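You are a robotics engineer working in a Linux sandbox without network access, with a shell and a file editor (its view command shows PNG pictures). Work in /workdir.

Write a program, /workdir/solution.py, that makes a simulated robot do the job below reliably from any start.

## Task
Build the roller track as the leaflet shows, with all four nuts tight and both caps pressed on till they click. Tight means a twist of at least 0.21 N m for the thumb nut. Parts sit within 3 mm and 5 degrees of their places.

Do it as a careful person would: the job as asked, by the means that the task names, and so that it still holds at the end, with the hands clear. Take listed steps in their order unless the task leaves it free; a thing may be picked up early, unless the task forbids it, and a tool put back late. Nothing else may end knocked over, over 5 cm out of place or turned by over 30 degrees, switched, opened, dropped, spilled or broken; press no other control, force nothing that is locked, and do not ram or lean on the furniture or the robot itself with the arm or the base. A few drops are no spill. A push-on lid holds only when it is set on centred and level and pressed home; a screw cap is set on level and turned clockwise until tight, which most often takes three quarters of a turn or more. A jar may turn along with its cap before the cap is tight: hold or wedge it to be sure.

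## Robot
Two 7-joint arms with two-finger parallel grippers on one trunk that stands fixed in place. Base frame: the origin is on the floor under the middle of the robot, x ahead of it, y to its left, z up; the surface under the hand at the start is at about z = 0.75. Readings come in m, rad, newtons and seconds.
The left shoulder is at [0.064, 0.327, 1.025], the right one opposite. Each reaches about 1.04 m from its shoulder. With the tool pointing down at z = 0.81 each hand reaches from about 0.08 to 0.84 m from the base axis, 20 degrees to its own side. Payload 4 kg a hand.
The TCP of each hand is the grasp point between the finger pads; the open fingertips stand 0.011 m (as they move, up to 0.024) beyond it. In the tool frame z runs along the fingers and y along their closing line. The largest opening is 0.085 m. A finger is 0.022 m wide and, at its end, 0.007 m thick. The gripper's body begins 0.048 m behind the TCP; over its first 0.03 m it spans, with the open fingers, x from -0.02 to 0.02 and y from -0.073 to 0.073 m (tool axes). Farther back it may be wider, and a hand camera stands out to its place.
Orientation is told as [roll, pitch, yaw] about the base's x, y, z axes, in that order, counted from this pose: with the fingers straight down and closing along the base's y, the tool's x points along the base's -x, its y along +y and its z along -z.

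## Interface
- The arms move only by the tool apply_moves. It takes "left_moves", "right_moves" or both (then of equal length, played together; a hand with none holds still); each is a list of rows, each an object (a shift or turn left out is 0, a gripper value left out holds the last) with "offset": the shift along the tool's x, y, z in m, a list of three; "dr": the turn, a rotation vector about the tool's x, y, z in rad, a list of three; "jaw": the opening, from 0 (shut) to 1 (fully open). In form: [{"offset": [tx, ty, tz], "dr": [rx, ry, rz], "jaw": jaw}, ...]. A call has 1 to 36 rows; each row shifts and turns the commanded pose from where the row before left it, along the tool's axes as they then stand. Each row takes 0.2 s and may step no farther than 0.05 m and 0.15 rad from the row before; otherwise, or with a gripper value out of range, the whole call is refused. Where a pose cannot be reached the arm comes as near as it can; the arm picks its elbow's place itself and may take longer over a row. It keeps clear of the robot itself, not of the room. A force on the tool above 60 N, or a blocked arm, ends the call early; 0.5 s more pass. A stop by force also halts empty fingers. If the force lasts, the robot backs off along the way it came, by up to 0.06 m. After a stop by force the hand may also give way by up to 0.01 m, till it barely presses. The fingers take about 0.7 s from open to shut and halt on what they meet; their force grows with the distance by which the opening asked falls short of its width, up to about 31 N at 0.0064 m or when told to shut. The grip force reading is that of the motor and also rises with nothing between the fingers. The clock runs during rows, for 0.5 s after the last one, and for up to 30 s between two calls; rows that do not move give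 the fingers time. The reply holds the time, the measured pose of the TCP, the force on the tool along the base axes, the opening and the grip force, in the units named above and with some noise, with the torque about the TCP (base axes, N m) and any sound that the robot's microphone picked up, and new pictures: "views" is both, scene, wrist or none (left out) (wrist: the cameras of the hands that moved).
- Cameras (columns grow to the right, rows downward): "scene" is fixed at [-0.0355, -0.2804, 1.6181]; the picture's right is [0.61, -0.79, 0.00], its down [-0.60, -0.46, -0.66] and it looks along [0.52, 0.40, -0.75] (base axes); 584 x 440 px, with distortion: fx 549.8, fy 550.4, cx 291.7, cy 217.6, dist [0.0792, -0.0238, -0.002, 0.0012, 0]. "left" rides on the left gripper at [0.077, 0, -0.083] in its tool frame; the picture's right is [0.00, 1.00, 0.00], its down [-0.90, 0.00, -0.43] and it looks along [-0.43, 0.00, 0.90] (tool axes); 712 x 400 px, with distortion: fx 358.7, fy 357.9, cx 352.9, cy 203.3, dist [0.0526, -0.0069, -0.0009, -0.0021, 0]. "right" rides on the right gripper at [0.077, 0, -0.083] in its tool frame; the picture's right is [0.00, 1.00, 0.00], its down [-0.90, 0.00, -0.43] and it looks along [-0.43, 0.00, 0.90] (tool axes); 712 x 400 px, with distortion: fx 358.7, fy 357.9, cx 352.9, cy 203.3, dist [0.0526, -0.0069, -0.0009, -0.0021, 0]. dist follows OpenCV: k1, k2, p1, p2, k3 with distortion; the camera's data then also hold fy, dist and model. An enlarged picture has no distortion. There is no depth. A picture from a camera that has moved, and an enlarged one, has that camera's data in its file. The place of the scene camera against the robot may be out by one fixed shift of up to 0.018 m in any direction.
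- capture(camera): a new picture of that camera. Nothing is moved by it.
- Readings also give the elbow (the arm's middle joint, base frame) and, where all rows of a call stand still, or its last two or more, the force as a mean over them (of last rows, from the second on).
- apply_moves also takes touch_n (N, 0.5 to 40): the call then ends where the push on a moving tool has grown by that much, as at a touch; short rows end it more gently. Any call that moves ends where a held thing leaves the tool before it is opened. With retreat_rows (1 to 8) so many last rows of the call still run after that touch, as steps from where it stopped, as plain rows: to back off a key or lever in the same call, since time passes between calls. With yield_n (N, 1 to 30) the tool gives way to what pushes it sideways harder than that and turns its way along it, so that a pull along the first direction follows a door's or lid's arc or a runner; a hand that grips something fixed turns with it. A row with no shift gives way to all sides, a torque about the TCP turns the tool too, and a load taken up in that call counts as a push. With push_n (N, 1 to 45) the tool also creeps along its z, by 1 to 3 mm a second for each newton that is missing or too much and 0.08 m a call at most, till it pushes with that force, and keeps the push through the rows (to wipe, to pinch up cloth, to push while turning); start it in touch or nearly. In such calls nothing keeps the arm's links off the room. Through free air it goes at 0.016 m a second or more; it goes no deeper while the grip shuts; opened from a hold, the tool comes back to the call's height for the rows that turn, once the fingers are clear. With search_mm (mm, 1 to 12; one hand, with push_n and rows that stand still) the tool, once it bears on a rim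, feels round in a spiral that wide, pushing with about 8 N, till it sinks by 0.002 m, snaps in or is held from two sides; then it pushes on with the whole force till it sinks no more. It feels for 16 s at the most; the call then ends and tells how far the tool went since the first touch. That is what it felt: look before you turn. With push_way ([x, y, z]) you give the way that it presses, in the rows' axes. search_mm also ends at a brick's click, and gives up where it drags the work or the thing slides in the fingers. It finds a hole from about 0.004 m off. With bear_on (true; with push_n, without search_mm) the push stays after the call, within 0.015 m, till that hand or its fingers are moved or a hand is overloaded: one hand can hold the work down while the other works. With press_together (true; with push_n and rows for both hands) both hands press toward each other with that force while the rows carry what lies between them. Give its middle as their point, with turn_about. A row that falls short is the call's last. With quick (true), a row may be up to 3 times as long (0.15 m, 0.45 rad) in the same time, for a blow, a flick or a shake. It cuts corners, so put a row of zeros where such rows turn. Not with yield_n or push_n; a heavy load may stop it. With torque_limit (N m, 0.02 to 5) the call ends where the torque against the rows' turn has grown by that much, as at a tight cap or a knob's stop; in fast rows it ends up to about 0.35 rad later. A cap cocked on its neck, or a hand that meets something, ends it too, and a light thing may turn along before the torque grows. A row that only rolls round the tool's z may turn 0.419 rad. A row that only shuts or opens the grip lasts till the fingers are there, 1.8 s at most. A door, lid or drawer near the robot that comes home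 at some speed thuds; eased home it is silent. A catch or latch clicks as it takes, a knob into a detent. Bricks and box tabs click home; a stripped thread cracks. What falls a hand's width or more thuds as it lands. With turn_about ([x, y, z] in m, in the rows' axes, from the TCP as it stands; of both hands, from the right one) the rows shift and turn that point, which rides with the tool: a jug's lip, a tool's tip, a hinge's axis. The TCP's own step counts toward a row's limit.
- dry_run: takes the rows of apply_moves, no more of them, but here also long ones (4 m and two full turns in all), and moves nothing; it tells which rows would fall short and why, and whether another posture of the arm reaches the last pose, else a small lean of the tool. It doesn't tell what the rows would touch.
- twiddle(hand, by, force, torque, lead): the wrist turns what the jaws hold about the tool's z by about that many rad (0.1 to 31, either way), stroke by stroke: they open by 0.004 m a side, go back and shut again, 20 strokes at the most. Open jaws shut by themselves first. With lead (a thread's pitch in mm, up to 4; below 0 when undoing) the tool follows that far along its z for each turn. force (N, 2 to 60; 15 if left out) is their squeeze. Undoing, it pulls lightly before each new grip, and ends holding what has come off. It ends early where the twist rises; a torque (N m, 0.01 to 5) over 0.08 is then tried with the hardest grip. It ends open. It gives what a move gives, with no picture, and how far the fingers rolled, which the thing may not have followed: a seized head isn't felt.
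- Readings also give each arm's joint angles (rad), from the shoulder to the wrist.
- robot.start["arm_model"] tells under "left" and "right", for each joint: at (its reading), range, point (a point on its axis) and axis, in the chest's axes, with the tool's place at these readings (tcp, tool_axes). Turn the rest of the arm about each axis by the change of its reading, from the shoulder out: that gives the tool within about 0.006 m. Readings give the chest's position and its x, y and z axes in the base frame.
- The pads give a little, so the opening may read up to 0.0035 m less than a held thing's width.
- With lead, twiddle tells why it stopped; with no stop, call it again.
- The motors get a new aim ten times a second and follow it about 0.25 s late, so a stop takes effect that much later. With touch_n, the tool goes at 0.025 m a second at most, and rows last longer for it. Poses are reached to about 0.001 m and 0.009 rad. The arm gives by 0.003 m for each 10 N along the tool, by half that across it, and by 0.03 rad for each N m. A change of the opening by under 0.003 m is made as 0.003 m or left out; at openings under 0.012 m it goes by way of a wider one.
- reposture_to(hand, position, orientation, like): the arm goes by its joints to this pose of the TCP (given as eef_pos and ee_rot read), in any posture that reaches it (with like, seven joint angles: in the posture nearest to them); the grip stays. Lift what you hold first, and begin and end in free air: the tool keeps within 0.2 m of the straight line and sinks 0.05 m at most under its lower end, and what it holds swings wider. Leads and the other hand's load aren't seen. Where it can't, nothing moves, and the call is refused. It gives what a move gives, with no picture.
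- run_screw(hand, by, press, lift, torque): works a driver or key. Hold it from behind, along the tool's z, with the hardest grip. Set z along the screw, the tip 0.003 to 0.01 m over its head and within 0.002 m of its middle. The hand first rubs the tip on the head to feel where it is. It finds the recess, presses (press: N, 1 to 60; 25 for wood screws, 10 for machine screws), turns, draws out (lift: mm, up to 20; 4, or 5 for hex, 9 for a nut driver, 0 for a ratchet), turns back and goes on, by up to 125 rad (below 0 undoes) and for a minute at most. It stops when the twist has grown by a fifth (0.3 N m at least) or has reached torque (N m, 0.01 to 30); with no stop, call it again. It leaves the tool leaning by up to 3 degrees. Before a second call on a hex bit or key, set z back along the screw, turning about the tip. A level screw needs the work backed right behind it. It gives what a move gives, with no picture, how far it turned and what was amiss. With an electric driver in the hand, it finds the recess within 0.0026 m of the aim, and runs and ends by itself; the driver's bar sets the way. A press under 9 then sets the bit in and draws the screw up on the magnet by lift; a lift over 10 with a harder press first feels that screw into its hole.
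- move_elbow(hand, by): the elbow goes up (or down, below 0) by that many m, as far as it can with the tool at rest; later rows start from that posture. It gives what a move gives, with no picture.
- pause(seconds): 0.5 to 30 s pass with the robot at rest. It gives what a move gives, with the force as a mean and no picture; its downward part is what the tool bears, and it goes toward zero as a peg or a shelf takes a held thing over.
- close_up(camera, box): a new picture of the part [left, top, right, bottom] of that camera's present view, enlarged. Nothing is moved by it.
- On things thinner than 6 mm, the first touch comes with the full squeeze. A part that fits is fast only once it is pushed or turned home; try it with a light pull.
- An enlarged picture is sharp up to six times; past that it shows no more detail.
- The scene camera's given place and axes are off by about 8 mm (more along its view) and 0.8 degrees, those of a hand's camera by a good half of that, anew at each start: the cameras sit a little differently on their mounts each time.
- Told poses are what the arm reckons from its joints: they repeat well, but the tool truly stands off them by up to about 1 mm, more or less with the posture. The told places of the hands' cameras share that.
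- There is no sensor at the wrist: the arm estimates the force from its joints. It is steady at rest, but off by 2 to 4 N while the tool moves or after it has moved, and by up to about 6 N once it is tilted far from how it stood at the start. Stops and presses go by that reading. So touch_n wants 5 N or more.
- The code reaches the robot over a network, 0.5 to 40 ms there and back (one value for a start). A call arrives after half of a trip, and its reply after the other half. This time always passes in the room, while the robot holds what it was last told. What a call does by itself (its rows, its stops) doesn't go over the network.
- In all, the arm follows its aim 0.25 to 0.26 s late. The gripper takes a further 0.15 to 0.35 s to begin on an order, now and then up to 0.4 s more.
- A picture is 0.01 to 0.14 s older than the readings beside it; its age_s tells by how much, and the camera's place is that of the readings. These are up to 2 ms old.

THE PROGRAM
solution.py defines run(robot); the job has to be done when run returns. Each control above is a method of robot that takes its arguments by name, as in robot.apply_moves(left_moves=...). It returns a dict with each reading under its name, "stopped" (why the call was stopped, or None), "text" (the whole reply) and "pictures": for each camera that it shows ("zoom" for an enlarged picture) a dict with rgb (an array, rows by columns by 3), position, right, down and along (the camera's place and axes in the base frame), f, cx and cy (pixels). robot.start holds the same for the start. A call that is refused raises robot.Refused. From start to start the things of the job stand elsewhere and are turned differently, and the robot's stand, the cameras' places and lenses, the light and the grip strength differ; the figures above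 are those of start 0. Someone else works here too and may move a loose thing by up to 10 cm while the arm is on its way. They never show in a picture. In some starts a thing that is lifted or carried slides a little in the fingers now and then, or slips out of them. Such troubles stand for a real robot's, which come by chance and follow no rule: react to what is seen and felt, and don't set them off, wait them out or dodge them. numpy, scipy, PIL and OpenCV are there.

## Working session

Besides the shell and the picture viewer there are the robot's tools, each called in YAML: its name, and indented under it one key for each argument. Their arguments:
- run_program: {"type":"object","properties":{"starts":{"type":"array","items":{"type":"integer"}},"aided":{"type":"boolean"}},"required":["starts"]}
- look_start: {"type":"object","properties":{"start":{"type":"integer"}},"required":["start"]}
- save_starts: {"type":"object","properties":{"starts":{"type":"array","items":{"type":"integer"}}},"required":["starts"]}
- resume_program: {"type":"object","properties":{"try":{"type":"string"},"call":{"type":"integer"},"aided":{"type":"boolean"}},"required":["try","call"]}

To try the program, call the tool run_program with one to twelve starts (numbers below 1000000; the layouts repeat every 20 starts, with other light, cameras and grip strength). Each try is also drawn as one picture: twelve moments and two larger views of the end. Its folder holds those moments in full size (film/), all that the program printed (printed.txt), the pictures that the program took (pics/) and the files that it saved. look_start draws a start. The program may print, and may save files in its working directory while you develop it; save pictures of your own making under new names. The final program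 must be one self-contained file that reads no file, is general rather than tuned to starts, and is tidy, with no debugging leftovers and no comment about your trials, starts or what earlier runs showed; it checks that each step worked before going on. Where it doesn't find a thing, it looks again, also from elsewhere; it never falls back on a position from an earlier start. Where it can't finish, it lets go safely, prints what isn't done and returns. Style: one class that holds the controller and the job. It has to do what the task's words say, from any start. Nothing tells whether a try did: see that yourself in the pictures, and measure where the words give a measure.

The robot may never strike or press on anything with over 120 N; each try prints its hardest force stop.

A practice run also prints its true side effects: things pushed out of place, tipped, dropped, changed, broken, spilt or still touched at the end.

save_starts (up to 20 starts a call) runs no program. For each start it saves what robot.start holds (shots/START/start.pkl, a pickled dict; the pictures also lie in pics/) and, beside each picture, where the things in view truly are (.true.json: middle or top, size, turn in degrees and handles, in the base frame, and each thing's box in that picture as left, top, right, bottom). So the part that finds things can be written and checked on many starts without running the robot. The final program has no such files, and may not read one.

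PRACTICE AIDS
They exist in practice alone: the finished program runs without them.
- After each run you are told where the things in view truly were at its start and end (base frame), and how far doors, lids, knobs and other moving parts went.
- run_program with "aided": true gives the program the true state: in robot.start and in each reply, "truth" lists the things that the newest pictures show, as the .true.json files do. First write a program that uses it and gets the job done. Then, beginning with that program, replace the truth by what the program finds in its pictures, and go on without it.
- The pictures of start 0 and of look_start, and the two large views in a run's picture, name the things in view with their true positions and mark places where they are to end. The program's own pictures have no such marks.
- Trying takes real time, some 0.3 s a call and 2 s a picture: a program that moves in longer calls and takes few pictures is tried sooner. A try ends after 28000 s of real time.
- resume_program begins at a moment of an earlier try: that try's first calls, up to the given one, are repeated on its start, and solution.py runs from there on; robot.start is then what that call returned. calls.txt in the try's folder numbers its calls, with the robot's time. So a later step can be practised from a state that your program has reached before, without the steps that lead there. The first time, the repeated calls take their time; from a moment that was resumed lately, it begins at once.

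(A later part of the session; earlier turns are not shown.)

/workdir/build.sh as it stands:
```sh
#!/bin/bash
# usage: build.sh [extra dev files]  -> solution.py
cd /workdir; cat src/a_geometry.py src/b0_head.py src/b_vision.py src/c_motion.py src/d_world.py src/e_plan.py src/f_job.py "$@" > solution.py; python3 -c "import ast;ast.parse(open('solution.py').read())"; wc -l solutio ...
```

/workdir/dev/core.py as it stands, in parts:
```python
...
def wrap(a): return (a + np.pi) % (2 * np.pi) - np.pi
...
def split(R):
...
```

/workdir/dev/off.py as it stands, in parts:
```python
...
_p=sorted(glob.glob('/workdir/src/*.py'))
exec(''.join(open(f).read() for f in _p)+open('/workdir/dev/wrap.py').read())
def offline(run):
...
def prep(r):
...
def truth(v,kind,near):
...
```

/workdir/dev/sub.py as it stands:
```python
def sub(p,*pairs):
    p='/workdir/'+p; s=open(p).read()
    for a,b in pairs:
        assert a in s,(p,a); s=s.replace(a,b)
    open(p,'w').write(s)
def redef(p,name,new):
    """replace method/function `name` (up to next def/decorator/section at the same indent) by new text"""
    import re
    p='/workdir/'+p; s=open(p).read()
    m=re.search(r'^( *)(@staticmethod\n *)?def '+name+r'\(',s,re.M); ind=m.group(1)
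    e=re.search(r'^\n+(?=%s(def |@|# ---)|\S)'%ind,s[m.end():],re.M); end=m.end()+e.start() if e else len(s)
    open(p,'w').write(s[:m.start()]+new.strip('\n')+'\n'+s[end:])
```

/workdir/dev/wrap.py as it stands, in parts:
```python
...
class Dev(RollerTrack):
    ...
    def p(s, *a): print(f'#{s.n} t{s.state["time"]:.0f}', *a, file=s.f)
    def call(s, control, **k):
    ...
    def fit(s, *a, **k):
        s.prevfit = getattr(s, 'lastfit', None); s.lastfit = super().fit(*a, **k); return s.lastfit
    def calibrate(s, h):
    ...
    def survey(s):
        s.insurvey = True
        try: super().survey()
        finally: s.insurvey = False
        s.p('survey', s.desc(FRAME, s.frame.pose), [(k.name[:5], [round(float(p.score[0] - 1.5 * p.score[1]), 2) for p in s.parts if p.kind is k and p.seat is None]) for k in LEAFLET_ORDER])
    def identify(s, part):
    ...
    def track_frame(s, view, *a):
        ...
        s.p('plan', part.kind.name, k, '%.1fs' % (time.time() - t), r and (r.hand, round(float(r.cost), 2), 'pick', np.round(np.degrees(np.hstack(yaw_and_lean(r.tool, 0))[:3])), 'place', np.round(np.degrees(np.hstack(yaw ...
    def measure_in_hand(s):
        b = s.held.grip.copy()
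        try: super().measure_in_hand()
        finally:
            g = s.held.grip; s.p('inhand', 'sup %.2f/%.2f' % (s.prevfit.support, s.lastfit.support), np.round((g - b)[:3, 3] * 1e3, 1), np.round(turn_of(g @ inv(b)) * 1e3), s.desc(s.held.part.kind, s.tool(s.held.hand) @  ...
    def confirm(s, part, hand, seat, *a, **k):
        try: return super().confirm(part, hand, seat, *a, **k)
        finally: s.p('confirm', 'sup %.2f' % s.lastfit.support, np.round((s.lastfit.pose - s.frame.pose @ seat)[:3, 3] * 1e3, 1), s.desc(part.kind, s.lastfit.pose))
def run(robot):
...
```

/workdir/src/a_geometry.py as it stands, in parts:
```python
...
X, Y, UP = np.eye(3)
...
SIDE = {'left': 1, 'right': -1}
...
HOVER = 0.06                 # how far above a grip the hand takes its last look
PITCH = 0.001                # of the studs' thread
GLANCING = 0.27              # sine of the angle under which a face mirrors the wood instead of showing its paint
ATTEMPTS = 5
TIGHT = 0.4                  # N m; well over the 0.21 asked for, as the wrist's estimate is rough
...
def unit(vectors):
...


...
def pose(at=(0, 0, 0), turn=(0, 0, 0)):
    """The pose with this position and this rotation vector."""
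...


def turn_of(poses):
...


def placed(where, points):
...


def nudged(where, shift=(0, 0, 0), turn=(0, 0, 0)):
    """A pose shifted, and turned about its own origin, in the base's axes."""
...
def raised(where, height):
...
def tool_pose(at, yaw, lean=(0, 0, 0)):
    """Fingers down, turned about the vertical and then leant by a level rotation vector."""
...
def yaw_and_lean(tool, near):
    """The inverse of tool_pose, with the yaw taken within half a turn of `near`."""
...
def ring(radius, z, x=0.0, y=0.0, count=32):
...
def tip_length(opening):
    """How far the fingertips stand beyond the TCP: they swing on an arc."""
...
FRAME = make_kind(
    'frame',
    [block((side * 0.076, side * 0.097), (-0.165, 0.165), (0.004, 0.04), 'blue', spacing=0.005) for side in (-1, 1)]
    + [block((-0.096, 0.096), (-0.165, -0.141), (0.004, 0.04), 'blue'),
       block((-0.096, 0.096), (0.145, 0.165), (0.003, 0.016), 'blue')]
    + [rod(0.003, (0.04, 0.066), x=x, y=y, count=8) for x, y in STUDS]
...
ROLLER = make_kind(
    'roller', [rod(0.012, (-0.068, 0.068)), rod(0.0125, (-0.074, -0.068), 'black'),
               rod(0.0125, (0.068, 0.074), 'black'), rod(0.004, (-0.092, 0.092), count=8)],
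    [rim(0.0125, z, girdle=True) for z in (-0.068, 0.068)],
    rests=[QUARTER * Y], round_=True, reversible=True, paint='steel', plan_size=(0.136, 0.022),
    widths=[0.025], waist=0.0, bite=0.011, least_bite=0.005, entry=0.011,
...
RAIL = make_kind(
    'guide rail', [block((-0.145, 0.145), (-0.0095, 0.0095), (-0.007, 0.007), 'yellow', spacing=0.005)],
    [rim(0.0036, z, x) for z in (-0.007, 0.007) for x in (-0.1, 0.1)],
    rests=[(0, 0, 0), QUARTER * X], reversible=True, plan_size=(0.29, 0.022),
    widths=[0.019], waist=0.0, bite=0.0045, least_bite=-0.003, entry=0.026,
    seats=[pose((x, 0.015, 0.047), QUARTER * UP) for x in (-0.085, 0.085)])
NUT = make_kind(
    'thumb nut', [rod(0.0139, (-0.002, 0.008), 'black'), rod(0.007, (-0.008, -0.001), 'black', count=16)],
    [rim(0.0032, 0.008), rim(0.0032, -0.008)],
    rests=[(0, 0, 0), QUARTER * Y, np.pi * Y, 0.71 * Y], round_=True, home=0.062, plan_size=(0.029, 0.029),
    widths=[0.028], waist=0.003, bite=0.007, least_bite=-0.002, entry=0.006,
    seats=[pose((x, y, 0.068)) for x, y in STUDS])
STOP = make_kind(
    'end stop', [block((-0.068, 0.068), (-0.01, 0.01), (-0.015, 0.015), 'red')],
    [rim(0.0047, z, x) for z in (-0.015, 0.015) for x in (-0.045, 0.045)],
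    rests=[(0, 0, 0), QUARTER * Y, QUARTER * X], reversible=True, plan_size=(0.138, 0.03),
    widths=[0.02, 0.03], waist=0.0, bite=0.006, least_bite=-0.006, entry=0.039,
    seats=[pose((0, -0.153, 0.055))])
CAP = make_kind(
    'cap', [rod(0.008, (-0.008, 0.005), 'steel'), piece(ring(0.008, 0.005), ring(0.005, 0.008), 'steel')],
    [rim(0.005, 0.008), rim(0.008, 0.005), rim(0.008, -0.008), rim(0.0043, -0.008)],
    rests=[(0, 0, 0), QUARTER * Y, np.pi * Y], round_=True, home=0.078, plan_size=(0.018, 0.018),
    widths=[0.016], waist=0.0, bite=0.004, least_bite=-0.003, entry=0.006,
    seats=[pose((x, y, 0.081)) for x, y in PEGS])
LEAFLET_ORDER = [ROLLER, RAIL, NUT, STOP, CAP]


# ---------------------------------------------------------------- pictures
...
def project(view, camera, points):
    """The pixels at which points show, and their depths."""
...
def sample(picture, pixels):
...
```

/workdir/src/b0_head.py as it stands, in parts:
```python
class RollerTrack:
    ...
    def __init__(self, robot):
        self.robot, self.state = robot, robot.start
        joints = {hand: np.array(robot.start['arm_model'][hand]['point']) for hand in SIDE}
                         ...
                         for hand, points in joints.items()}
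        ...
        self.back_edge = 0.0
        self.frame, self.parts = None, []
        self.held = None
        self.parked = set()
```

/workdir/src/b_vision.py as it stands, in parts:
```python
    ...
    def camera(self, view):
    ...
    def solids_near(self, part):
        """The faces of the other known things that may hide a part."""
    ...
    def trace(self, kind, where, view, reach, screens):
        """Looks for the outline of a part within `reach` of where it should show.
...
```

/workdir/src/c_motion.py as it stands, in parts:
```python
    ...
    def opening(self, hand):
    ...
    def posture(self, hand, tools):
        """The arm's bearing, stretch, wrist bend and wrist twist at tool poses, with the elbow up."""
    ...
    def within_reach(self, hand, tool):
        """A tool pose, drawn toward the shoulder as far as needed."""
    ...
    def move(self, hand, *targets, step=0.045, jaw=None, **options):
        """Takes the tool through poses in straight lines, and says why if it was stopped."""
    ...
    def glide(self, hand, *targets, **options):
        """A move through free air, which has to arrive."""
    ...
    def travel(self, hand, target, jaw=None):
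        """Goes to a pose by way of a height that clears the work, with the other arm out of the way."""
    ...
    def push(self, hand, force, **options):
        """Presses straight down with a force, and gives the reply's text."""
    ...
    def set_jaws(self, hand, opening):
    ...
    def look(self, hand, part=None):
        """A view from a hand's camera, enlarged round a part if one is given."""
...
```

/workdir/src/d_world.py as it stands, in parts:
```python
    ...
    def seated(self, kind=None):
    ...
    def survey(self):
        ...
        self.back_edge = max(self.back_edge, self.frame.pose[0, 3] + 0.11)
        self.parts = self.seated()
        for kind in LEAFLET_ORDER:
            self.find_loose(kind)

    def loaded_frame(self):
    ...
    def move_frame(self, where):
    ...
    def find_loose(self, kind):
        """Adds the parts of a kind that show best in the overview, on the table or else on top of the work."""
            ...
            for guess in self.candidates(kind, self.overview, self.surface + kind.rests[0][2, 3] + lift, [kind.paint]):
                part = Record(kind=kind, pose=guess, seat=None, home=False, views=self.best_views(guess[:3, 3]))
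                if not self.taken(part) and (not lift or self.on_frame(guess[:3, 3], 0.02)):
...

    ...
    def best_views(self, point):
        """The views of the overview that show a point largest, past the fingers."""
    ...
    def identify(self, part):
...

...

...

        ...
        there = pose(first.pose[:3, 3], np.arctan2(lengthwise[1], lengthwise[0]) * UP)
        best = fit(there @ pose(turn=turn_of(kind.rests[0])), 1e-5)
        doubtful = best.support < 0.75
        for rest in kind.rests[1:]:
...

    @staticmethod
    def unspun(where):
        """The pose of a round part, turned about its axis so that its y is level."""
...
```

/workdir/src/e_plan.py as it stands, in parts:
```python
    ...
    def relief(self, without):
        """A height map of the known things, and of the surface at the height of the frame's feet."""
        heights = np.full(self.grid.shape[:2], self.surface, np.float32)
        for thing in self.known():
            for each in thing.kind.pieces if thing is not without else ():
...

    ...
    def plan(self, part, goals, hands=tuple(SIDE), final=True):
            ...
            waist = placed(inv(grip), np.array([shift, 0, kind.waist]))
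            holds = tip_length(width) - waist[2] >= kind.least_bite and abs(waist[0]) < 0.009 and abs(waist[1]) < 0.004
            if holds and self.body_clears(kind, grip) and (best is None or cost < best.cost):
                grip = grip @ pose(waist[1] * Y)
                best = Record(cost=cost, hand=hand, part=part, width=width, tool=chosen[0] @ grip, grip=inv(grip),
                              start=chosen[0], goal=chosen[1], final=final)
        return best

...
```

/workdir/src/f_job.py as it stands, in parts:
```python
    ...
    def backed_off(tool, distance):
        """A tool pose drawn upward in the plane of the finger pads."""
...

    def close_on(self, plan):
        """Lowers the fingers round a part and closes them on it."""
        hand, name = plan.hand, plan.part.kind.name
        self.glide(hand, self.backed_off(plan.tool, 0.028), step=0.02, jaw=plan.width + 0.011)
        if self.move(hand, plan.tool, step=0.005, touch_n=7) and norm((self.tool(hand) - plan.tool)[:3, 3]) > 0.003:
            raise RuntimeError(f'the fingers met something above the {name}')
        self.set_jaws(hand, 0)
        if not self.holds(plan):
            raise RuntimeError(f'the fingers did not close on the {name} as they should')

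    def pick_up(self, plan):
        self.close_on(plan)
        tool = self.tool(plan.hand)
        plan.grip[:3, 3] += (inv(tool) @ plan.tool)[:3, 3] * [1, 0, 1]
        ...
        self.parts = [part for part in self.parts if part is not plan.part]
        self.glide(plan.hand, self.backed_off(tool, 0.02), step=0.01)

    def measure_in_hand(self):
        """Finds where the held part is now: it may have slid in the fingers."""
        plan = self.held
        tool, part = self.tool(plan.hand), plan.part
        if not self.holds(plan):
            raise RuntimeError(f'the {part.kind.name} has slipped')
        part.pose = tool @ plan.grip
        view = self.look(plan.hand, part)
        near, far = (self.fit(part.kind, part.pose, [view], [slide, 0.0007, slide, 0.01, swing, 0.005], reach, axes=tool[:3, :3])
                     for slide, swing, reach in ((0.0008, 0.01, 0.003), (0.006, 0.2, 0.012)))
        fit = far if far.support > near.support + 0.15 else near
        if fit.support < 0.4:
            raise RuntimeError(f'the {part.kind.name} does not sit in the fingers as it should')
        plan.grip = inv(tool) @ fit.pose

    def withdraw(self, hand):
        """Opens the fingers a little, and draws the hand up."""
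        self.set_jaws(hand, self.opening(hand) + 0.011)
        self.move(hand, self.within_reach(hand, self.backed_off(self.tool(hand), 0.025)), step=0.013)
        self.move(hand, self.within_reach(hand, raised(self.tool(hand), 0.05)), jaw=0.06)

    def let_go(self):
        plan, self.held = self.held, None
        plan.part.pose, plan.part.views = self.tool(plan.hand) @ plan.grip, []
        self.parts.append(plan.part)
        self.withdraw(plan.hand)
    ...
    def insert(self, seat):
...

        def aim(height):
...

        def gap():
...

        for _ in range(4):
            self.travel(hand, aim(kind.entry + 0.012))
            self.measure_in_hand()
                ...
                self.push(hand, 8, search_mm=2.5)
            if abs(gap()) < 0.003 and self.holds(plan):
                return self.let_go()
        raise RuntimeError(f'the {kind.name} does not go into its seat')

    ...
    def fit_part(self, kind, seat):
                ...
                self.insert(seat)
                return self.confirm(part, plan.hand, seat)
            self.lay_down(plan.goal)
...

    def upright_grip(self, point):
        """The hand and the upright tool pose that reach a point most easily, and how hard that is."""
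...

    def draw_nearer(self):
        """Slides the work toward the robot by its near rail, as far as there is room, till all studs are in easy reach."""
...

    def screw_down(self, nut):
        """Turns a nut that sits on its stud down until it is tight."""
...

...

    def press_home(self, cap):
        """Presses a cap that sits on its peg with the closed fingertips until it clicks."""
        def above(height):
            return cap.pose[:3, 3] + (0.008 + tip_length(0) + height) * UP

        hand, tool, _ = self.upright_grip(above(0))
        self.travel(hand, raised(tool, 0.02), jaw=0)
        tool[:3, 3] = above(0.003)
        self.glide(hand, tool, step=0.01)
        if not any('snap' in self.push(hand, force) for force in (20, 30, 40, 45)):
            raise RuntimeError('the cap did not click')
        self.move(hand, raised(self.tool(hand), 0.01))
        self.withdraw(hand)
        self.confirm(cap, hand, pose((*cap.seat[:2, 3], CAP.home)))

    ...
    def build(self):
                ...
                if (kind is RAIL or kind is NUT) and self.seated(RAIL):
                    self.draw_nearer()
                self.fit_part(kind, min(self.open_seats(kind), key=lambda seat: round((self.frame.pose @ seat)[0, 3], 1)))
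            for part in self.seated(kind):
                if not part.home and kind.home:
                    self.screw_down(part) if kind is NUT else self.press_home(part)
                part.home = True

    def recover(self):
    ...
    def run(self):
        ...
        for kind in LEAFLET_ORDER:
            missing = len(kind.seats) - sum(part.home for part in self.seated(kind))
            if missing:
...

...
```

```bash
cd /workdir && cp -r src /tmp/src_011 && python3 - <<'E'
exec(open('/workdir/dev/sub.py').read())
# ---- world
sub('src/d_world.py',
("""        self.parts = self.seated()
        for kind in LEAFLET_ORDER:
            self.find_loose(kind)
""","""        self.review_seats()
        for kind in LEAFLET_ORDER:
            self.find_loose(kind)

    def review_seats(self):
        \"\"\"Forgets the loose parts, and those of the uppermost kind that the overview does not show in their seats.\"\"\"
        uppermost = max((ORDER_OF[part.kind.name] for part in self.put_in.values()), default=0)
        self.parts = []
        for part in sorted(self.put_in.values(), key=lambda each: ORDER_OF[each.kind.name]):
            part.pose = self.frame.pose @ part.seat
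            part.views = self.best_views(part.pose[:3, 3])
            if part.home or ORDER_OF[part.kind.name] < uppermost or self.sits(part, part.seat):
                self.parts.append(part)

    def sits(self, part, seat):
        \"\"\"Whether its views show a part in a seat.\"\"\"
        where = self.frame.pose @ seat
        fit = self.fit(part.kind, where, part.views, [0.002] * 3 + [0.03] * 3, 0.004, self.solids_near(part))
        error = inv(where) @ fit.pose
        return fit.support > 0.45 and norm(error[:3, 3]) < 0.0035 and norm(turn_of(error)) < 0.06
"""),
("""        best = fit(there @ pose(turn=turn_of(kind.rests[0])), 1e-5)
""","""        plainest = kind.rests[2 if kind is CAP and self.shows_bore(part.views, first.pose) else 0]
        best = fit(there @ pose(turn=turn_of(plainest)), 1e-5)
"""),
("""    @staticmethod
    def unspun(""","""    def shows_bore(self, views, cap):
        \"\"\"Whether the top of a standing cap is dark in the middle, as it is with the mouth up.\"\"\"
        rings = cap[:3, 3] + np.array([ring(radius, 0.006) for radius in (0.002, 0.006)])
        shades = [sample(view.rgb, project(view, self.camera(view), rings)[0]).mean((1, 2)) for view in views]
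        return any(middle < 0.65 * border for middle, border in shades)

    @staticmethod
    def unspun("""))
sub('src/a_geometry.py',("LEAFLET_ORDER = [ROLLER, RAIL, NUT, STOP, CAP]\n","LEAFLET_ORDER = [ROLLER, RAIL, NUT, STOP, CAP]\nORDER_OF = {kind.name: step for step, kind in enumerate(LEAFLET_ORDER)}\n"),
("ATTEMPTS = 5","ATTEMPTS = 6"))
sub('src/b0_head.py',("        self.frame, self.parts = None, []\n","        self.frame, self.parts, self.put_in = None, [], {}\n"))
# ---- plan
sub('src/e_plan.py',
('''        """A height map of the known things, and of the surface at the height of the frame's feet."""
        heights = np.full(self.grid.shape[:2], self.surface, np.float32)
''','''        """A height map of the other known things and of the board, or of the table round a part that lies flat on it."""
        heights = np.full(self.grid.shape[:2], self.surface, np.float32)
        bottom = placed(without.pose, without.kind.corners)[:, 2].min()
        if bottom < self.surface - 0.004 and abs(without.pose[2, :3]).max() > 0.995:
            heights[norm(self.grid - without.pose[:2, 3], axis=-1) < 0.06] = bottom
'''),
("""            holds = tip_length(width) - waist[2] >= kind.least_bite and abs(waist[0]) < 0.009 and abs(waist[1]) < 0.004
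""","""            spare = tip_length(width) - waist[2] - kind.least_bite
            holds = spare >= 0 and abs(waist[0]) < 0.009 and abs(waist[1]) < 0.004
"""),
("start=chosen[0], goal=chosen[1], final=final)","start=chosen[0], goal=chosen[1], final=final, spare=spare)"))
# ---- job
redef('src/f_job.py','close_on','''
    def close_on(self, plan):
        """Lowers the fingers round a part, as far as they will go, and closes them on it."""
        hand, name = plan.hand, plan.part.kind.name
        self.glide(hand, self.backed_off(plan.tool, 0.028), step=0.02, jaw=plan.width + 0.011)
        if self.move(hand, plan.tool, step=0.005, touch_n=7):
            if norm((self.tool(hand) - plan.tool)[:3, 3]) > max(plan.spare, 0.003):
                raise RuntimeError(f'the fingers met something above the {name}')
            self.move(hand, self.backed_off(self.tool(hand), 0.002))
        self.set_jaws(hand, 0)
        if not self.holds(plan):
            raise RuntimeError(f'the fingers did not close on the {name} as they should')
''')
redef('src/f_job.py','measure_in_hand','''
    def measure_in_hand(self):
        """Finds where the held part is now: it may have slid in the fingers."""
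        plan = self.held
        tool, part = self.tool(plan.hand), plan.part
        if not self.holds(plan):
            raise RuntimeError(f'the {part.kind.name} has slipped')
        part.pose = tool @ plan.grip
        view = self.look(plan.hand, part)

        def fit(start, slide, swing, reach):
            spread = [slide, 0.0007, slide, 0.01, 1e-5 if part.kind is ROLLER else swing, 0.005]
            return self.fit(part.kind, start, [view], spread, reach, axes=tool[:3, :3])

        best = fit(part.pose, 0.001, 0.01, 0.003)
        if best.support < 0.7:
            slides = [tool[:3, :3] @ (x, 0, z) for x in (-0.005, 0, 0.005) for z in (0, 0.005)]
            slid = max((fit(nudged(part.pose, slide), 0.003, 0.12, 0.005) for slide in slides), key=lambda each: each.evidence)
            best = slid if slid.support > best.support + 0.2 else best
        if best.support < 0.4:
            raise RuntimeError(f'the {part.kind.name} does not sit in the fingers as it should')
        depth, plan.grip = plan.grip[2, 3], inv(tool) @ best.pose
        if part.kind is ROLLER:
            plan.grip[2, 3] = depth    # the one end that shows tells too little of it
''')
redef('src/f_job.py','withdraw','''
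    def withdraw(self, hand, room=0.011):
        """Opens the fingers by `room`, and draws the hand up."""
        self.set_jaws(hand, self.opening(hand) + room)
        self.move(hand, self.within_reach(hand, self.backed_off(self.tool(hand), 0.025)), step=0.013)
        self.move(hand, self.within_reach(hand, raised(self.tool(hand), 0.05)), jaw=0.06)
''')
redef('src/f_job.py','let_go','''
    def let_go(self, room=0.011):
        plan, self.held = self.held, None
        plan.part.pose, plan.part.views = self.tool(plan.hand) @ plan.grip, []
        self.parts.append(plan.part)
        self.withdraw(plan.hand, room)
''')
sub('src/f_job.py',
("""        for _ in range(4):
            self.travel(hand, aim(kind.entry + 0.012))""","""        for _ in range(3):
            self.travel(hand, aim(kind.entry + 0.012))"""),
("""            if abs(gap()) < 0.003 and self.holds(plan):
                return self.let_go()
""","""            if -0.0035 < gap() < (0.0045 if kind is ROLLER else 0.003) and self.holds(plan):
                plan.part.seat, self.put_in[kind.name, *seat[:2, 3]] = seat, plan.part
                return self.let_go(0.011 if kind is ROLLER else 0.024)
"""),
("return self.confirm(part, plan.hand, seat)","""if not self.shows_in(seat, part, plan.hand):
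                    raise RuntimeError(f'the {kind.name} is not in its seat')
                return"""),
("self.draw_nearer()","self.draw_nearer(kind)"),
("""                if not part.home and kind.home:
                    self.screw_down(part) if kind is NUT else self.press_home(part)
                part.home = True
""","""                if kind.home and not part.home:
                    self.screw_down(part) if kind is NUT else self.press_home(part)
"""),
("sum(part.home for part in self.seated(kind))","sum(part.home or not kind.home for part in self.seated(kind))"))
redef('src/f_job.py','confirm','''
    def shows_in(self, seat, part, hand):
        """Whether a close look shows a part in a seat."""
        self.track_frame(self.look(hand))
        part.views = [self.look(hand, part)]
        return self.sits(part, seat)
''')
redef('src/f_job.py','draw_nearer','''
    def draw_nearer(self, kind):
        """Slides the work toward the robot by its near rail if a stud is out of reach, up to a loose part of a kind."""
        def spare_reach(shift):
            tools = [tool_pose((self.frame.pose @ seat)[:3, 3] + shift + 0.045 * UP, 0) for seat in NUT.seats]
            stretch = max(min(norm(self.posture(hand, tool).way) for hand in SIDE) for tool in tools)
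            return self.upper_arm + self.forearm - stretch

        if spare_reach(0) > 0.013:
            return
        way = -self.frame.pose[:3, 0] * np.sign(self.frame.pose[0, 0])
        distance = next((each for each in np.arange(0, 0.14, 0.005) if spare_reach(each * way) > 0.035), 0.14)
        for part in self.parts:
            corners = placed(part.pose, part.kind.corners) - self.frame.pose[:3, 3]
            across, ahead = corners @ np.cross(way, UP), corners @ way - FRAME.plan_size[0] / 2
            if part.kind is kind and part.seat is None and across.min() < 0.175 and across.max() > -0.175 and ahead.mean() > 0:
                distance = min(distance, ahead.min() - 0.03)
        rail = min(self.seated(RAIL), key=lambda part: part.pose[0, 3])
        plan = self.plan(rail, [rail.pose]) if distance > 0.008 else None
        if plan:
            hand = plan.hand
            self.travel(hand, self.backed_off(plan.tool, HOVER), jaw=plan.width + 0.03)
            self.close_on(plan)
            start = self.tool(hand)
            goal = nudged(start, (distance + 0.007) * way)
            self.move(hand, goal, step=0.006)
            self.move_frame(nudged(self.frame.pose, (self.tool(hand) - start)[:3, 3] * [1, 1, 0]))
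            self.move(hand, nudged(self.tool(hand), (self.tool(hand) - goal)[:3, 3]))    # takes the strain off the arm
            self.withdraw(hand, 0.03)
            self.survey()
''')
redef('src/f_job.py','screw_down','''
    def twist(self, nut, hand, by):
        """Turns a nut with the fingers, by so much at the most, and tells whether it stopped at the torque asked for."""
        down = PITCH * np.clip(nut.turned / (2 * np.pi), 0, 4)
        grip = (self.frame.pose @ nut.seat)[:3, 3] + (tip_length(0.028) - 0.005 - down) * UP
        self.move(hand, tool_pose(grip, yaw_and_lean(self.tool(hand), 0)[0]), step=0.005, touch_n=7)
        text = self.call('twiddle', hand=hand, by=by, lead=np.sign(by) * 1000 * PITCH, torque=TIGHT)['text']
        nut.turned += np.sign(by) * abs(float(re.search(r'rolled: *(\\S+)', text)[1]))
        return 'rose to the torque' in text

    def screw_down(self, nut):
        """Turns a nut that sits on its stud down until it is tight; one that binds early is backed off again."""
        hand, tool, _ = self.upright_grip(nut.pose[:3, 3] + 0.02 * UP)
        self.travel(hand, raised(tool, 0.03), jaw=0.045)
        self.track_frame(self.look(hand))
        tight = any(self.twist(nut, hand, 20) for _ in range(6))
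        self.withdraw(hand, 0.02)
        home = pose((*nut.seat[:2, 3], NUT.home))
        low = self.shows_in(home, nut, hand)
        if not tight or not (low or nut.turned > 25):
            if tight:
                self.travel(hand, raised(tool, 0.03), jaw=0.045)
                self.twist(nut, hand, -nut.turned - 2)
            nut.turned = 0.0
            raise RuntimeError('a thumb nut did not run down its stud')
        nut.seat, nut.home = home, True
''')
redef('src/f_job.py','press_home','''
    def press_home(self, cap):
        """Presses a cap that sits on its peg with the closed fingertips until it clicks."""
        hand, tool, _ = self.upright_grip(cap.pose[:3, 3] + (0.011 + tip_length(0)) * UP)
        self.travel(hand, raised(tool, 0.02), jaw=0)
        self.glide(hand, tool, step=0.01)
        clicked = any('snap' in self.push(hand, force) for force in (20, 30, 40, 45))
        self.move(hand, raised(self.tool(hand), 0.01))
        self.withdraw(hand)
        home = pose((*cap.seat[:2, 3], CAP.home))
        if not clicked and not self.shows_in(raised(home, -0.002), cap, hand):
            raise RuntimeError('a cap did not click')
        cap.seat, cap.home = home, True
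''')
sub('src/d_world.py',("seat=None, home=False, views=","seat=None, home=False, turned=0.0, views="))
sub('dev/wrap.py',("""    def confirm(s, part, hand, seat, *a, **k):
        try: return super().confirm(part, hand, seat, *a, **k)
        finally: s.p('confirm', 'sup""","""    def sits(s, part, seat):
        r = None
        try: r = super().sits(part, seat); return r
        finally: s.p('review' if s.insurvey else 'confirm', r, 'sup"""),
("    def measure_in_hand(s):\n        b = s.held.grip.copy()","    def measure_in_hand(s):\n        b = s.held.grip.copy(); s.fits = []"),
("'sup %.2f/%.2f' % (s.prevfit.support, s.lastfit.support)","'sup', np.round([f.support for f in s.fits], 2)"),
("s.lastfit = super().fit(*a, **k); return","s.lastfit = super().fit(*a, **k); s.fits.append(s.lastfit); return"),
("    insurvey = False\n","    insurvey = False; fits = []\n"))
E
./build.sh dev/wrap.py; sed -n '/def fit_part/,/def upright_grip/p' src/f_job.py
```

```text
1223 solution.py
    def fit_part(self, kind, seat):
        """Fetches the loose part of a kind that is nearest to the work, turns it over if need be, and seats it."""
        loose = [part for part in self.parts if part.kind is kind and part.seat is None]
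        if not loose:
            raise RuntimeError(f'no loose {kind.name} is in sight')
        part = min(loose, key=lambda each: norm((each.pose - self.frame.pose)[:2, 3]))
        for _ in range(4):
            plan = self.approach(part, seat)
            self.pick_up(plan)
            if plan.final:
                self.insert(seat)
                if not self.shows_in(seat, part, plan.hand):
                    raise RuntimeError(f'the {kind.name} is not in its seat')
                return
            self.lay_down(plan.goal)
            part.views = [self.look(plan.hand, part)]
            self.identify(part)
        raise RuntimeError(f'the {kind.name} could not be turned the right way up')

    def upright_grip(self, point):
```

```bash
cd /workdir && python3 - <<'E'
exec(open('/workdir/dev/sub.py').read())
sub('src/d_world.py',("""            if part.home or ORDER_OF[part.kind.name] < uppermost or self.sits(part, part.seat):
""","""            fastened = part.home or part.turned > 3
            if fastened or ORDER_OF[part.kind.name] < uppermost or self.sits(part, part.seat):
"""))
sub('src/f_job.py',("ahead.min() - 0.03)","ahead.min() - 0.035)"),
("""            if tight:
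                self.travel(hand, raised(tool, 0.03), jaw=0.045)
                self.twist(nut, hand, -nut.turned - 2)
            nut.turned = 0.0
""","""            if not low:
                self.travel(hand, raised(tool, 0.03), jaw=0.045)
                self.twist(nut, hand, -min(nut.turned + 2, 20))
                nut.turned = 0.0
"""),
("""        self.glide(plan.hand, self.backed_off(tool, 0.02), step=0.01)
""","""        self.glide(plan.hand, self.backed_off(tool, 0.02), step=0.005, touch_n=12)
"""))
E
./build.sh dev/wrap.py; cat > /tmp/u8.py <<'E'
exec(open('/workdir/dev/off.py').read())
K={k.name:k for k in LEAFLET_ORDER}; rng=np.random.default_rng(0)
for r in sys.argv[1:]:
    d,V,N=prep(r); d.p=lambda *a:None; seen={}
    for l in open(f'/workdir/runs/{r}/trace.txt'):
        m=re.match(r'#(\d+) \S+ inhand .*\] ([a-z ]+) \[(.*?)\] z\[(.*?)\] x\[(.*?)\]',l)
        if not m: continue
        k=K[m[2]]; seen[k.name]=seen.get(k.name,0)+1
        if seen[k.name]>(3 if k is ROLLER else 2): continue
        v=N[int(m[1])]; d.state=v.state; c,z,x=(np.array(m[i].split(),float) for i in (3,4,5))
        if k is ROLLER:
            t=truth(v,k,c); c=np.array(t['centre'])-[0,0,.001]; z=unit(np.cross(v.tool[:3,1],UP)); x=UP
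        else: z=np.sign(z[2])*UP; x=unit(np.r_[x,0])
        T=np.eye(4); T[:3,:3]=np.column_stack([x,np.cross(z,x),z]); T[:3,3]=c; g=inv(v.tool)@T
        d.look=lambda *a:v; out=[]
        for sx,sz,sp in ((0,0,0),(0,.003,0),(0,.006,0),(.004,0,0),(-.004,.002,.08),(0,0,-.1)):
            d.held=Record(hand=v.hand,width=k.widths[0],grip=nudged(g,(-sx,0,-sz),-sp*Y),part=Record(kind=k))
            try:
                d.measure_in_hand(); e=(d.held.grip-g)[:3,3]*1e3; out.append('%4.1f %4.1f %4d'%(e[0],e[2],turn_of(d.held.grip@inv(g))[1]*1e3))
            except RuntimeError: out.append('  ---- ----   ')
            if not sx+sz+sp: out[-1]+=' s%.2f'%d.fits[0].support
        print(r[9:].ljust(2),k.name[-4:].rjust(4),'|'.join(out))
E
(python3 /tmp/u8.py 011_start0 011_start2 011_start3 > /tmp/o1 & python3 /tmp/u8.py 011_start9 011_start13 > /tmp/o2; wait; cat /tmp/o1 /tmp/o2)
```

```text
1224 solution.py
0  ller -1.3  0.0    0 s0.81|-1.3 -3.0    0|-1.2 -6.0    0|-1.4  0.0    0| 3.5 -2.0  -79| 0.3  0.0   99
0  ller -0.8  0.0    0 s0.82|-0.7 -3.0    0|-0.7 -6.0    0|-0.8  0.0    0| 3.9 -2.0  -79| 0.7  0.0  100
0  ller -1.3  0.0    0 s0.85|-1.2 -3.0    0|-1.1 -6.0    0|-1.3  0.0    0| 3.4 -2.0  -79| 0.3  0.0  100
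0  rail -0.0  0.1    0 s0.84|-0.0 -2.3   -2|-5.0 -0.1   -1|-4.0  0.0    0| 4.0 -2.0  -76| 0.1  0.7   91
0  rail  0.1  0.3   -2 s0.85| 0.2 -1.9   -4| 5.1 -0.3  -11|-3.9  0.5   -3| 4.0 -2.0  -74| 0.2  0.9   87
0   nut  0.3 -0.1    1 s0.78| 1.1 -1.2    4| 1.0 -0.9   20|-0.7  1.0   -2| 1.1 -1.5  -66| 1.2 -0.9   87
0   nut  0.1 -0.1    1 s0.76| 0.9 -1.2    3| 0.5 -0.5   21|-0.8  1.1    0| 1.2 -1.9  -70| 0.8 -0.6   91
0  stop  0.0  0.0    0 s0.85| 0.4 -1.7   -4| 0.4 -3.5   -9|-0.9  0.7   -6|-0.0  0.6    4| 1.9  1.3   84
0   cap  0.4 -0.2    0 s0.71| 1.4 -1.7   -1| 2.4 -3.2   -2|-0.7  1.2    1| 2.3 -3.0  -71| 0.2  0.1   89
0   cap  0.3 -0.1    1 s0.72| 1.3 -1.6    1| 2.4 -3.1    0|-0.8  1.4    2| 2.2 -2.8  -69| 0.2  0.1   89
2  ller -0.4  0.0    0 s0.65|-0.1 -3.0    0|-0.0 -6.0    0|-0.7  0.0    0|-0.7 -2.0  -80| 0.7  0.0   99
2  ller -0.9  0.0    0 s0.64|-0.7 -3.0    0|-0.5 -6.0    0|-1.4  0.0    0|-1.5 -2.0  -79| 0.3  0.0   99
2  ller -1.1  0.0    0 s0.67|-0.8 -3.0    0|-0.6 -6.0    0|-1.4  0.0    0|-1.5 -2.0  -79| 0.0  0.0  100
3  ller  0.4  0.0    0 s0.81| 0.7 -3.0    0| 1.1 -6.0    0| 0.0  0.0    0|-0.7 -2.0  -79| 2.4  0.0   99
3  ller  0.2  0.0    0 s0.71| 0.5 -3.0    0| 0.9 -6.0    0|-0.4  0.0    0|-0.9 -2.0  -80| 2.2  0.0   99
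3  ller  0.1  0.0    0 s0.86| 0.4 -3.0    0| 0.7 -6.0    0| 0.0  0.0    0|-1.3 -2.0  -79| 2.0  0.0   99
3  rail -0.0  0.0   -1 s0.85|-0.0 -2.4   -4|-0.0 -4.8   -6|-4.0  0.0   -1| 4.0 -2.2  -77| 0.1  0.7   91
3  rail -0.0 -0.0    0 s0.87|-0.0 -2.4   -2|-0.0 -4.7   -4|-4.0 -0.0    0| 4.0 -2.2  -76| 0.1  0.6   91
3   nut  0.3 -0.4    2 s0.84| 1.2 -1.5    3| 1.5 -1.7   37|-0.8  0.9    0| 1.3 -2.0  -69| 1.0 -0.9   91
3   nut  0.2 -0.4    1 s0.87| 1.0 -1.4    2| 1.9 -2.5    4|-0.8  0.8   -1| 1.2 -1.9  -69| 0.9 -0.8   90
9  ller -0.9  0.0    0 s0.83|-0.5 -3.0    0|-0.2 -6.0    0|-1.0  0.0    0|-1.7 -2.0  -79| 1.3  0.0   99
9  ller -0.8  0.0    0 s0.79|-0.3 -3.0    0| 0.1 -6.0    0|-1.0  0.0    0|-2.5 -2.0  -79| 2.1  0.0  100
9  ller -0.4  0.0    0 s0.77| 0.0 -3.0    0| 0.5 -6.0    0|-0.6  0.0    0|-2.1 -2.0  -79| 2.6  0.0  100
9  rail -0.0 -0.1    0 s0.84| 0.0 -2.6   -2|-0.0 -4.9   -4|-4.0 -0.1    0| 4.0 -2.3  -75| 0.0  0.5   91
9  rail  0.0  0.2   -1 s0.82| 0.0 -2.6   -1|-0.0 -5.0   -4|-4.0  0.2   -2| 4.0 -2.1  -77| 0.1  0.5   92
9   nut  0.2 -0.4    1 s0.77| 1.1 -1.5    3| 2.0 -2.7    4|-0.9  0.9   -1| 1.4 -2.1  -70| 1.0 -0.9   90
9   nut  0.3 -0.4    1 s0.77| 1.2 -1.5    3| 2.0 -2.6    4|-0.8  0.9   -1| 1.4 -2.1  -69| 1.0 -0.8   90
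9  stop -0.5 -0.1    2 s0.83|-0.4 -1.7   -4|-0.3 -3.4  -10|-1.5 -1.1  -23|-1.3 -1.5  -22| 0.2  0.7   20
9   cap -0.1 -0.0    1 s0.50| 1.2 -1.6    3| 5.0 -5.9   84|-1.4  1.6    0|  ---- ----   | 0.5 -0.4   89
9   cap -0.0  0.0    1 s0.73| 1.0 -1.4    0| 2.1 -2.9    0|-1.1  1.5    1| 2.0 -2.8  -68|-0.1  0.3   90
13 ller  0.4  0.0    0 s0.83| 0.8 -3.0    0| 1.3 -6.0    0| 0.2  0.0    0|-1.5 -2.0  -79| 2.8  0.0   99
13 ller  0.4  0.0    0 s0.87| 0.8 -3.0    0| 1.2 -6.0    0| 0.4  0.0    0|-1.4 -2.0  -79| 2.7  0.0  100
13 ller  0.7  0.0    0 s0.85| 1.1 -3.0    0| 1.5 -6.0    0| 0.7  0.0    0|-0.0 -2.0  -80| 2.8  0.0  100
13 rail -0.0  0.1    0 s0.85|-0.0 -2.4   -3|-0.0 -4.9   -5|-4.0  0.1    0| 4.0 -2.1  -76| 0.1  0.7   91
13 rail -0.0  0.0    0 s0.88|-0.0 -2.5   -1|-0.0 -5.0   -4|-4.0  0.1    0| 4.0 -2.1  -75| 0.0  0.6   92
13  nut  0.5 -0.5    0 s0.80| 1.4 -1.6    1| 1.8 -1.9   22|-0.7  0.9   -2| 1.7 -2.2  -70| 1.1 -0.9   89
13  nut  0.4 -0.3    0 s0.83| 1.2 -1.4    2| 1.4 -1.5   25|-0.7  0.9   -1| 1.5 -1.9  -69| 1.1 -0.8   89
13 stop  0.1 -0.0    0 s0.91| 0.6 -1.7   -4| 1.0 -3.5  -10|-0.7  0.6   -7| 0.1  0.5    7| 2.3  1.4   84
13  cap  0.2 -0.3    1 s0.70| 1.2 -1.5    1| 2.3 -2.9    2|-1.0  1.1    1| 2.2 -2.7  -69| 0.3 -0.2   88
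13  cap  0.1 -0.0   -1 s0.73| 1.1 -1.3   -1| 1.3 -1.4   -6|-1.0  1.3    0| 2.0 -2.5  -73| 0.0  0.3   93
```

```bash
cd /workdir && python3 - <<'E'
exec(open('/workdir/dev/sub.py').read())
sub('src/f_job.py',("""        def fit(start, slide, swing, reach):
            spread = [slide, 0.0007, slide, 0.01, 1e-5 if part.kind is ROLLER else swing, 0.005]
            return self.fit(part.kind, start, [view], spread, reach, axes=tool[:3, :3])

        best = fit(part.pose, 0.001, 0.01, 0.003)
        if best.support < 0.7:
            slides = [tool[:3, :3] @ (x, 0, z) for x in (-0.005, 0, 0.005) for z in (0, 0.005)]
            slid = max((fit(nudged(part.pose, slide), 0.003, 0.12, 0.005) for slide in slides), key=lambda each: each.evidence)
            best = slid if slid.support > best.support + 0.2 else best
""","""        def fit(start, slide, swing, reach):
            spread = [slide, 0.0007, 2.5 * slide, 0.01, 1e-5 if part.kind is ROLLER else swing, 0.005]
            return self.fit(part.kind, start, [view], spread, reach, axes=tool[:3, :3])

        kept = fit(part.pose, 0.0008, 0.01, 0.003)
        slides = [tool[:3, :3] @ (x, 0, z) for x in (-0.005, 0, 0.005) for z in (0, 0.006)]
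        slid = max((fit(nudged(part.pose, slide), 0.003, 0.12, 0.004) for slide in slides), key=lambda each: each.evidence)
        best = slid if slid.support > kept.support + MARGIN else kept
"""))
E
sed -i 's/^K=/MARGIN=.06;K=/' /tmp/u8.py; (python3 /tmp/u8.py 011_start0 011_start2 011_start3 > /tmp/o1 & python3 /tmp/u8.py 011_start9 011_start13 > /tmp/o2; wait; cat /tmp/o1 /tmp/o2)
```

```text
0  ller -1.3  0.0    0 s0.81|-1.3 -3.0    0|-1.2 -6.0    0|-1.4  0.0    0| 3.5 -2.0  -79| 0.3  0.0   99
0  ller -0.8  0.0    0 s0.82|-0.7 -3.0    0|-0.7 -6.0    0|-0.8  0.0    0| 3.9 -2.0  -79| 0.7  0.0  100
0  ller -1.2  0.0    0 s0.85|-1.2 -3.0    0|-1.6 -6.0    0|-1.3  0.0    0|-2.1 -2.0  -79| 0.3  0.0  100
0  rail -0.0  0.1    0 s0.84|-5.0  0.4    0|-5.0  0.2    0|-4.0  0.1    0|-1.0  0.4   -5|-5.0  0.8    8
0  rail  0.0  0.7   -1 s0.85| 0.1 -0.5   -2|-5.0  1.5  -10|-4.0  1.2   -1|-0.9  0.8  -11| 5.0  0.4   -1
0   nut  0.3 -0.1    1 s0.78| 0.5 -0.4    2| 0.5 -0.3   10| 0.4 -0.3   10| 0.7 -0.7   13| 0.5 -0.3   13
0   nut  0.1 -0.0    1 s0.76| 0.4 -0.4    2| 0.9 -1.0   27| 0.5 -0.5   21| 0.7 -0.7   21| 1.0 -1.1   33
0  stop  0.0  0.0    0 s0.85| 0.2 -0.6   -1| 0.3 -1.4   -3| 0.2  0.2    8| 0.1  0.4    5| 0.4  0.1   11
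0   cap  0.4 -0.2    0 s0.71| 0.7 -0.7    0| 1.0 -1.2    0| 1.0 -1.1   -2| 0.9 -0.9   -4| 0.9 -0.9    0
0   cap  0.3 -0.1    1 s0.72| 0.6 -0.5    1| 0.9 -1.0    1| 0.6 -0.6    9| 0.4 -0.3    7| 0.5 -0.4   12
2  ller -1.1  0.0    0 s0.67|-1.0 -3.0    0|-1.1 -6.0    0|-1.2  0.0    0|-0.6 -2.0  -79|-0.6  0.0   99
2  ller -2.1  0.0    0 s0.66|-1.9 -3.0    0|-1.8 -6.0    0|-1.8  0.0    0|-1.6 -2.0  -79|-1.6  0.0   99
2  ller -1.8  0.0    0 s0.68|-1.8 -3.0    0|-1.8 -6.0    0|-1.8  0.0    0|-1.4 -2.0  -79|-1.5  0.0   99
3  ller  0.4  0.0    0 s0.81| 0.6 -3.0    0| 0.2 -6.0    0|-0.1  0.0    0| 0.9 -2.0  -79| 2.3  0.0   99
3  ller  0.1  0.0    0 s0.73| 0.2 -3.0    0| 0.7 -6.0    0|-0.6  0.0    0| 0.9 -2.0  -79| 2.0  0.0   99
3  ller  0.1  0.0    0 s0.86| 0.3 -3.0    0|-0.0 -6.0    0|-0.1  0.0    0| 0.2 -2.0  -79| 1.9  0.0   99
3  rail -0.0  0.0   -1 s0.85|-0.0 -1.5   -3|-0.0 -1.8  -37|-4.0  0.1   -1| 4.0 -2.4  -77|-5.0  0.3   -5
3  rail -0.0 -0.0    0 s0.88|-0.0 -1.5   -2| 5.0 -0.3   -5|-4.0 -0.1    0|-1.0 -0.4  -12|-5.0 -0.1    0
3   nut  0.4 -0.5    2 s0.85| 0.6 -0.8    2| 1.2 -1.4   32| 1.2 -1.4   32| 1.4 -1.7   32| 1.3 -1.4   36
3   nut  0.3 -0.5    1 s0.88| 0.5 -0.8    1| 0.8 -1.1    2| 0.9 -1.1   21| 1.1 -1.4   21| 0.9 -1.1   25
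9  ller -0.8  0.0    0 s0.83|-0.5 -3.0    0|-1.0 -6.0    0|-1.2  0.0    0| 1.8 -2.0  -80| 1.1  0.0   99
9  ller -0.7  0.0    0 s0.79|-0.4 -3.0    0| 0.0 -6.0    0|-1.3  0.0    0|-2.6 -2.0  -79| 1.8  0.0   99
9  ller -0.4  0.0    0 s0.77|-0.0 -3.0    0| 0.4 -6.0    0|-1.0  0.0    0|-2.2 -2.0  -79| 2.2  0.0   99
9  rail -0.0 -0.4    0 s0.85|-0.0 -1.9   -1|-0.0 -3.4   -2|-4.0 -0.3    0|-1.0 -0.9  -10|-5.0  0.2    8
9  rail  0.0  0.5   -1 s0.82| 0.0 -1.9   -1| 5.0  0.6  -17|-4.0  0.7   -1| 4.0 -2.2  -77|-0.0  0.9   -8
9   nut  0.3 -0.5    1 s0.77| 0.6 -0.8    2| 0.8 -1.1    2| 0.7 -0.9   19| 1.4 -1.7   29| 0.7 -0.9   24
9   nut  0.3 -0.4    1 s0.77| 0.6 -0.8    2| 1.2 -1.3   26| 0.2 -0.2    9| 1.3 -1.6   27| 1.1 -1.3   31
9  stop -0.4 -0.2    2 s0.83|-0.4 -0.8    0|-0.4 -1.4   -2|-1.8 -1.7  -35|-1.4 -1.4  -23| 0.5  1.0   27
9   cap -0.1 -0.1    1 s0.50| 0.3 -0.5    2| 4.9 -5.7   82|-2.7  3.2   -2|-0.2  0.1    7| 0.5 -0.4   89
9   cap -0.1  0.1    1 s0.73| 0.3 -0.5    1| 0.6 -0.9    0|-2.3  3.1    1|-0.2  0.2    4|-0.1  0.1   11
13 ller  0.3  0.0    0 s0.83| 0.7 -3.0    0| 0.1 -6.0    0| 0.2  0.0    0|-1.5 -2.0  -79| 2.4  0.0   99
13 ller  0.4  0.0    0 s0.87| 0.7 -3.0    0| 1.0 -6.0    0| 0.4  0.0    0|-0.6 -2.0  -80| 2.3  0.0  100
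13 ller  0.6  0.0    0 s0.85| 0.9 -3.0    0| 1.3 -6.0    0| 0.7  0.0    0| 0.1 -2.0  -79| 2.5  0.0  100
13 rail -0.0  0.3    0 s0.85|-0.0 -1.4   -2|-0.0 -0.4   -9|-4.0  0.2    0| 4.0 -2.3  -76| 5.0  1.4   11
13 rail -0.0  0.1    0 s0.88|-0.0 -1.6    0|-5.0  0.5    8|-4.0  0.3    0| 9.0  0.0   -4| 0.0  0.9   17
13  nut  0.5 -0.5    0 s0.80| 0.8 -0.9    0| 1.4 -1.5   15| 1.0 -1.0    8| 1.7 -1.9   17| 1.4 -1.5   19
13  nut  0.4 -0.4    0 s0.83| 0.6 -0.7    1| 1.1 -1.2   19| 1.1 -1.1   19| 1.3 -1.4   20| 1.1 -1.1   23
13 stop  0.1 -0.0    0 s0.91| 0.3 -0.7   -2| 0.5 -1.4   -4| 0.4  0.4   12| 0.5 -0.1    9| 0.4  0.5   16
13  cap  0.3 -0.4    1 s0.70| 0.6 -0.7    1| 0.8 -1.0    1| 0.6 -0.6   10| 0.6 -0.7    7| 0.3 -0.3   88
13  cap  0.1  0.0   -1 s0.73| 0.4 -0.4   -1| 0.3 -0.3   -5| 0.4 -0.4   -6| 0.7 -0.8  -10| 0.2 -0.2   -1
```

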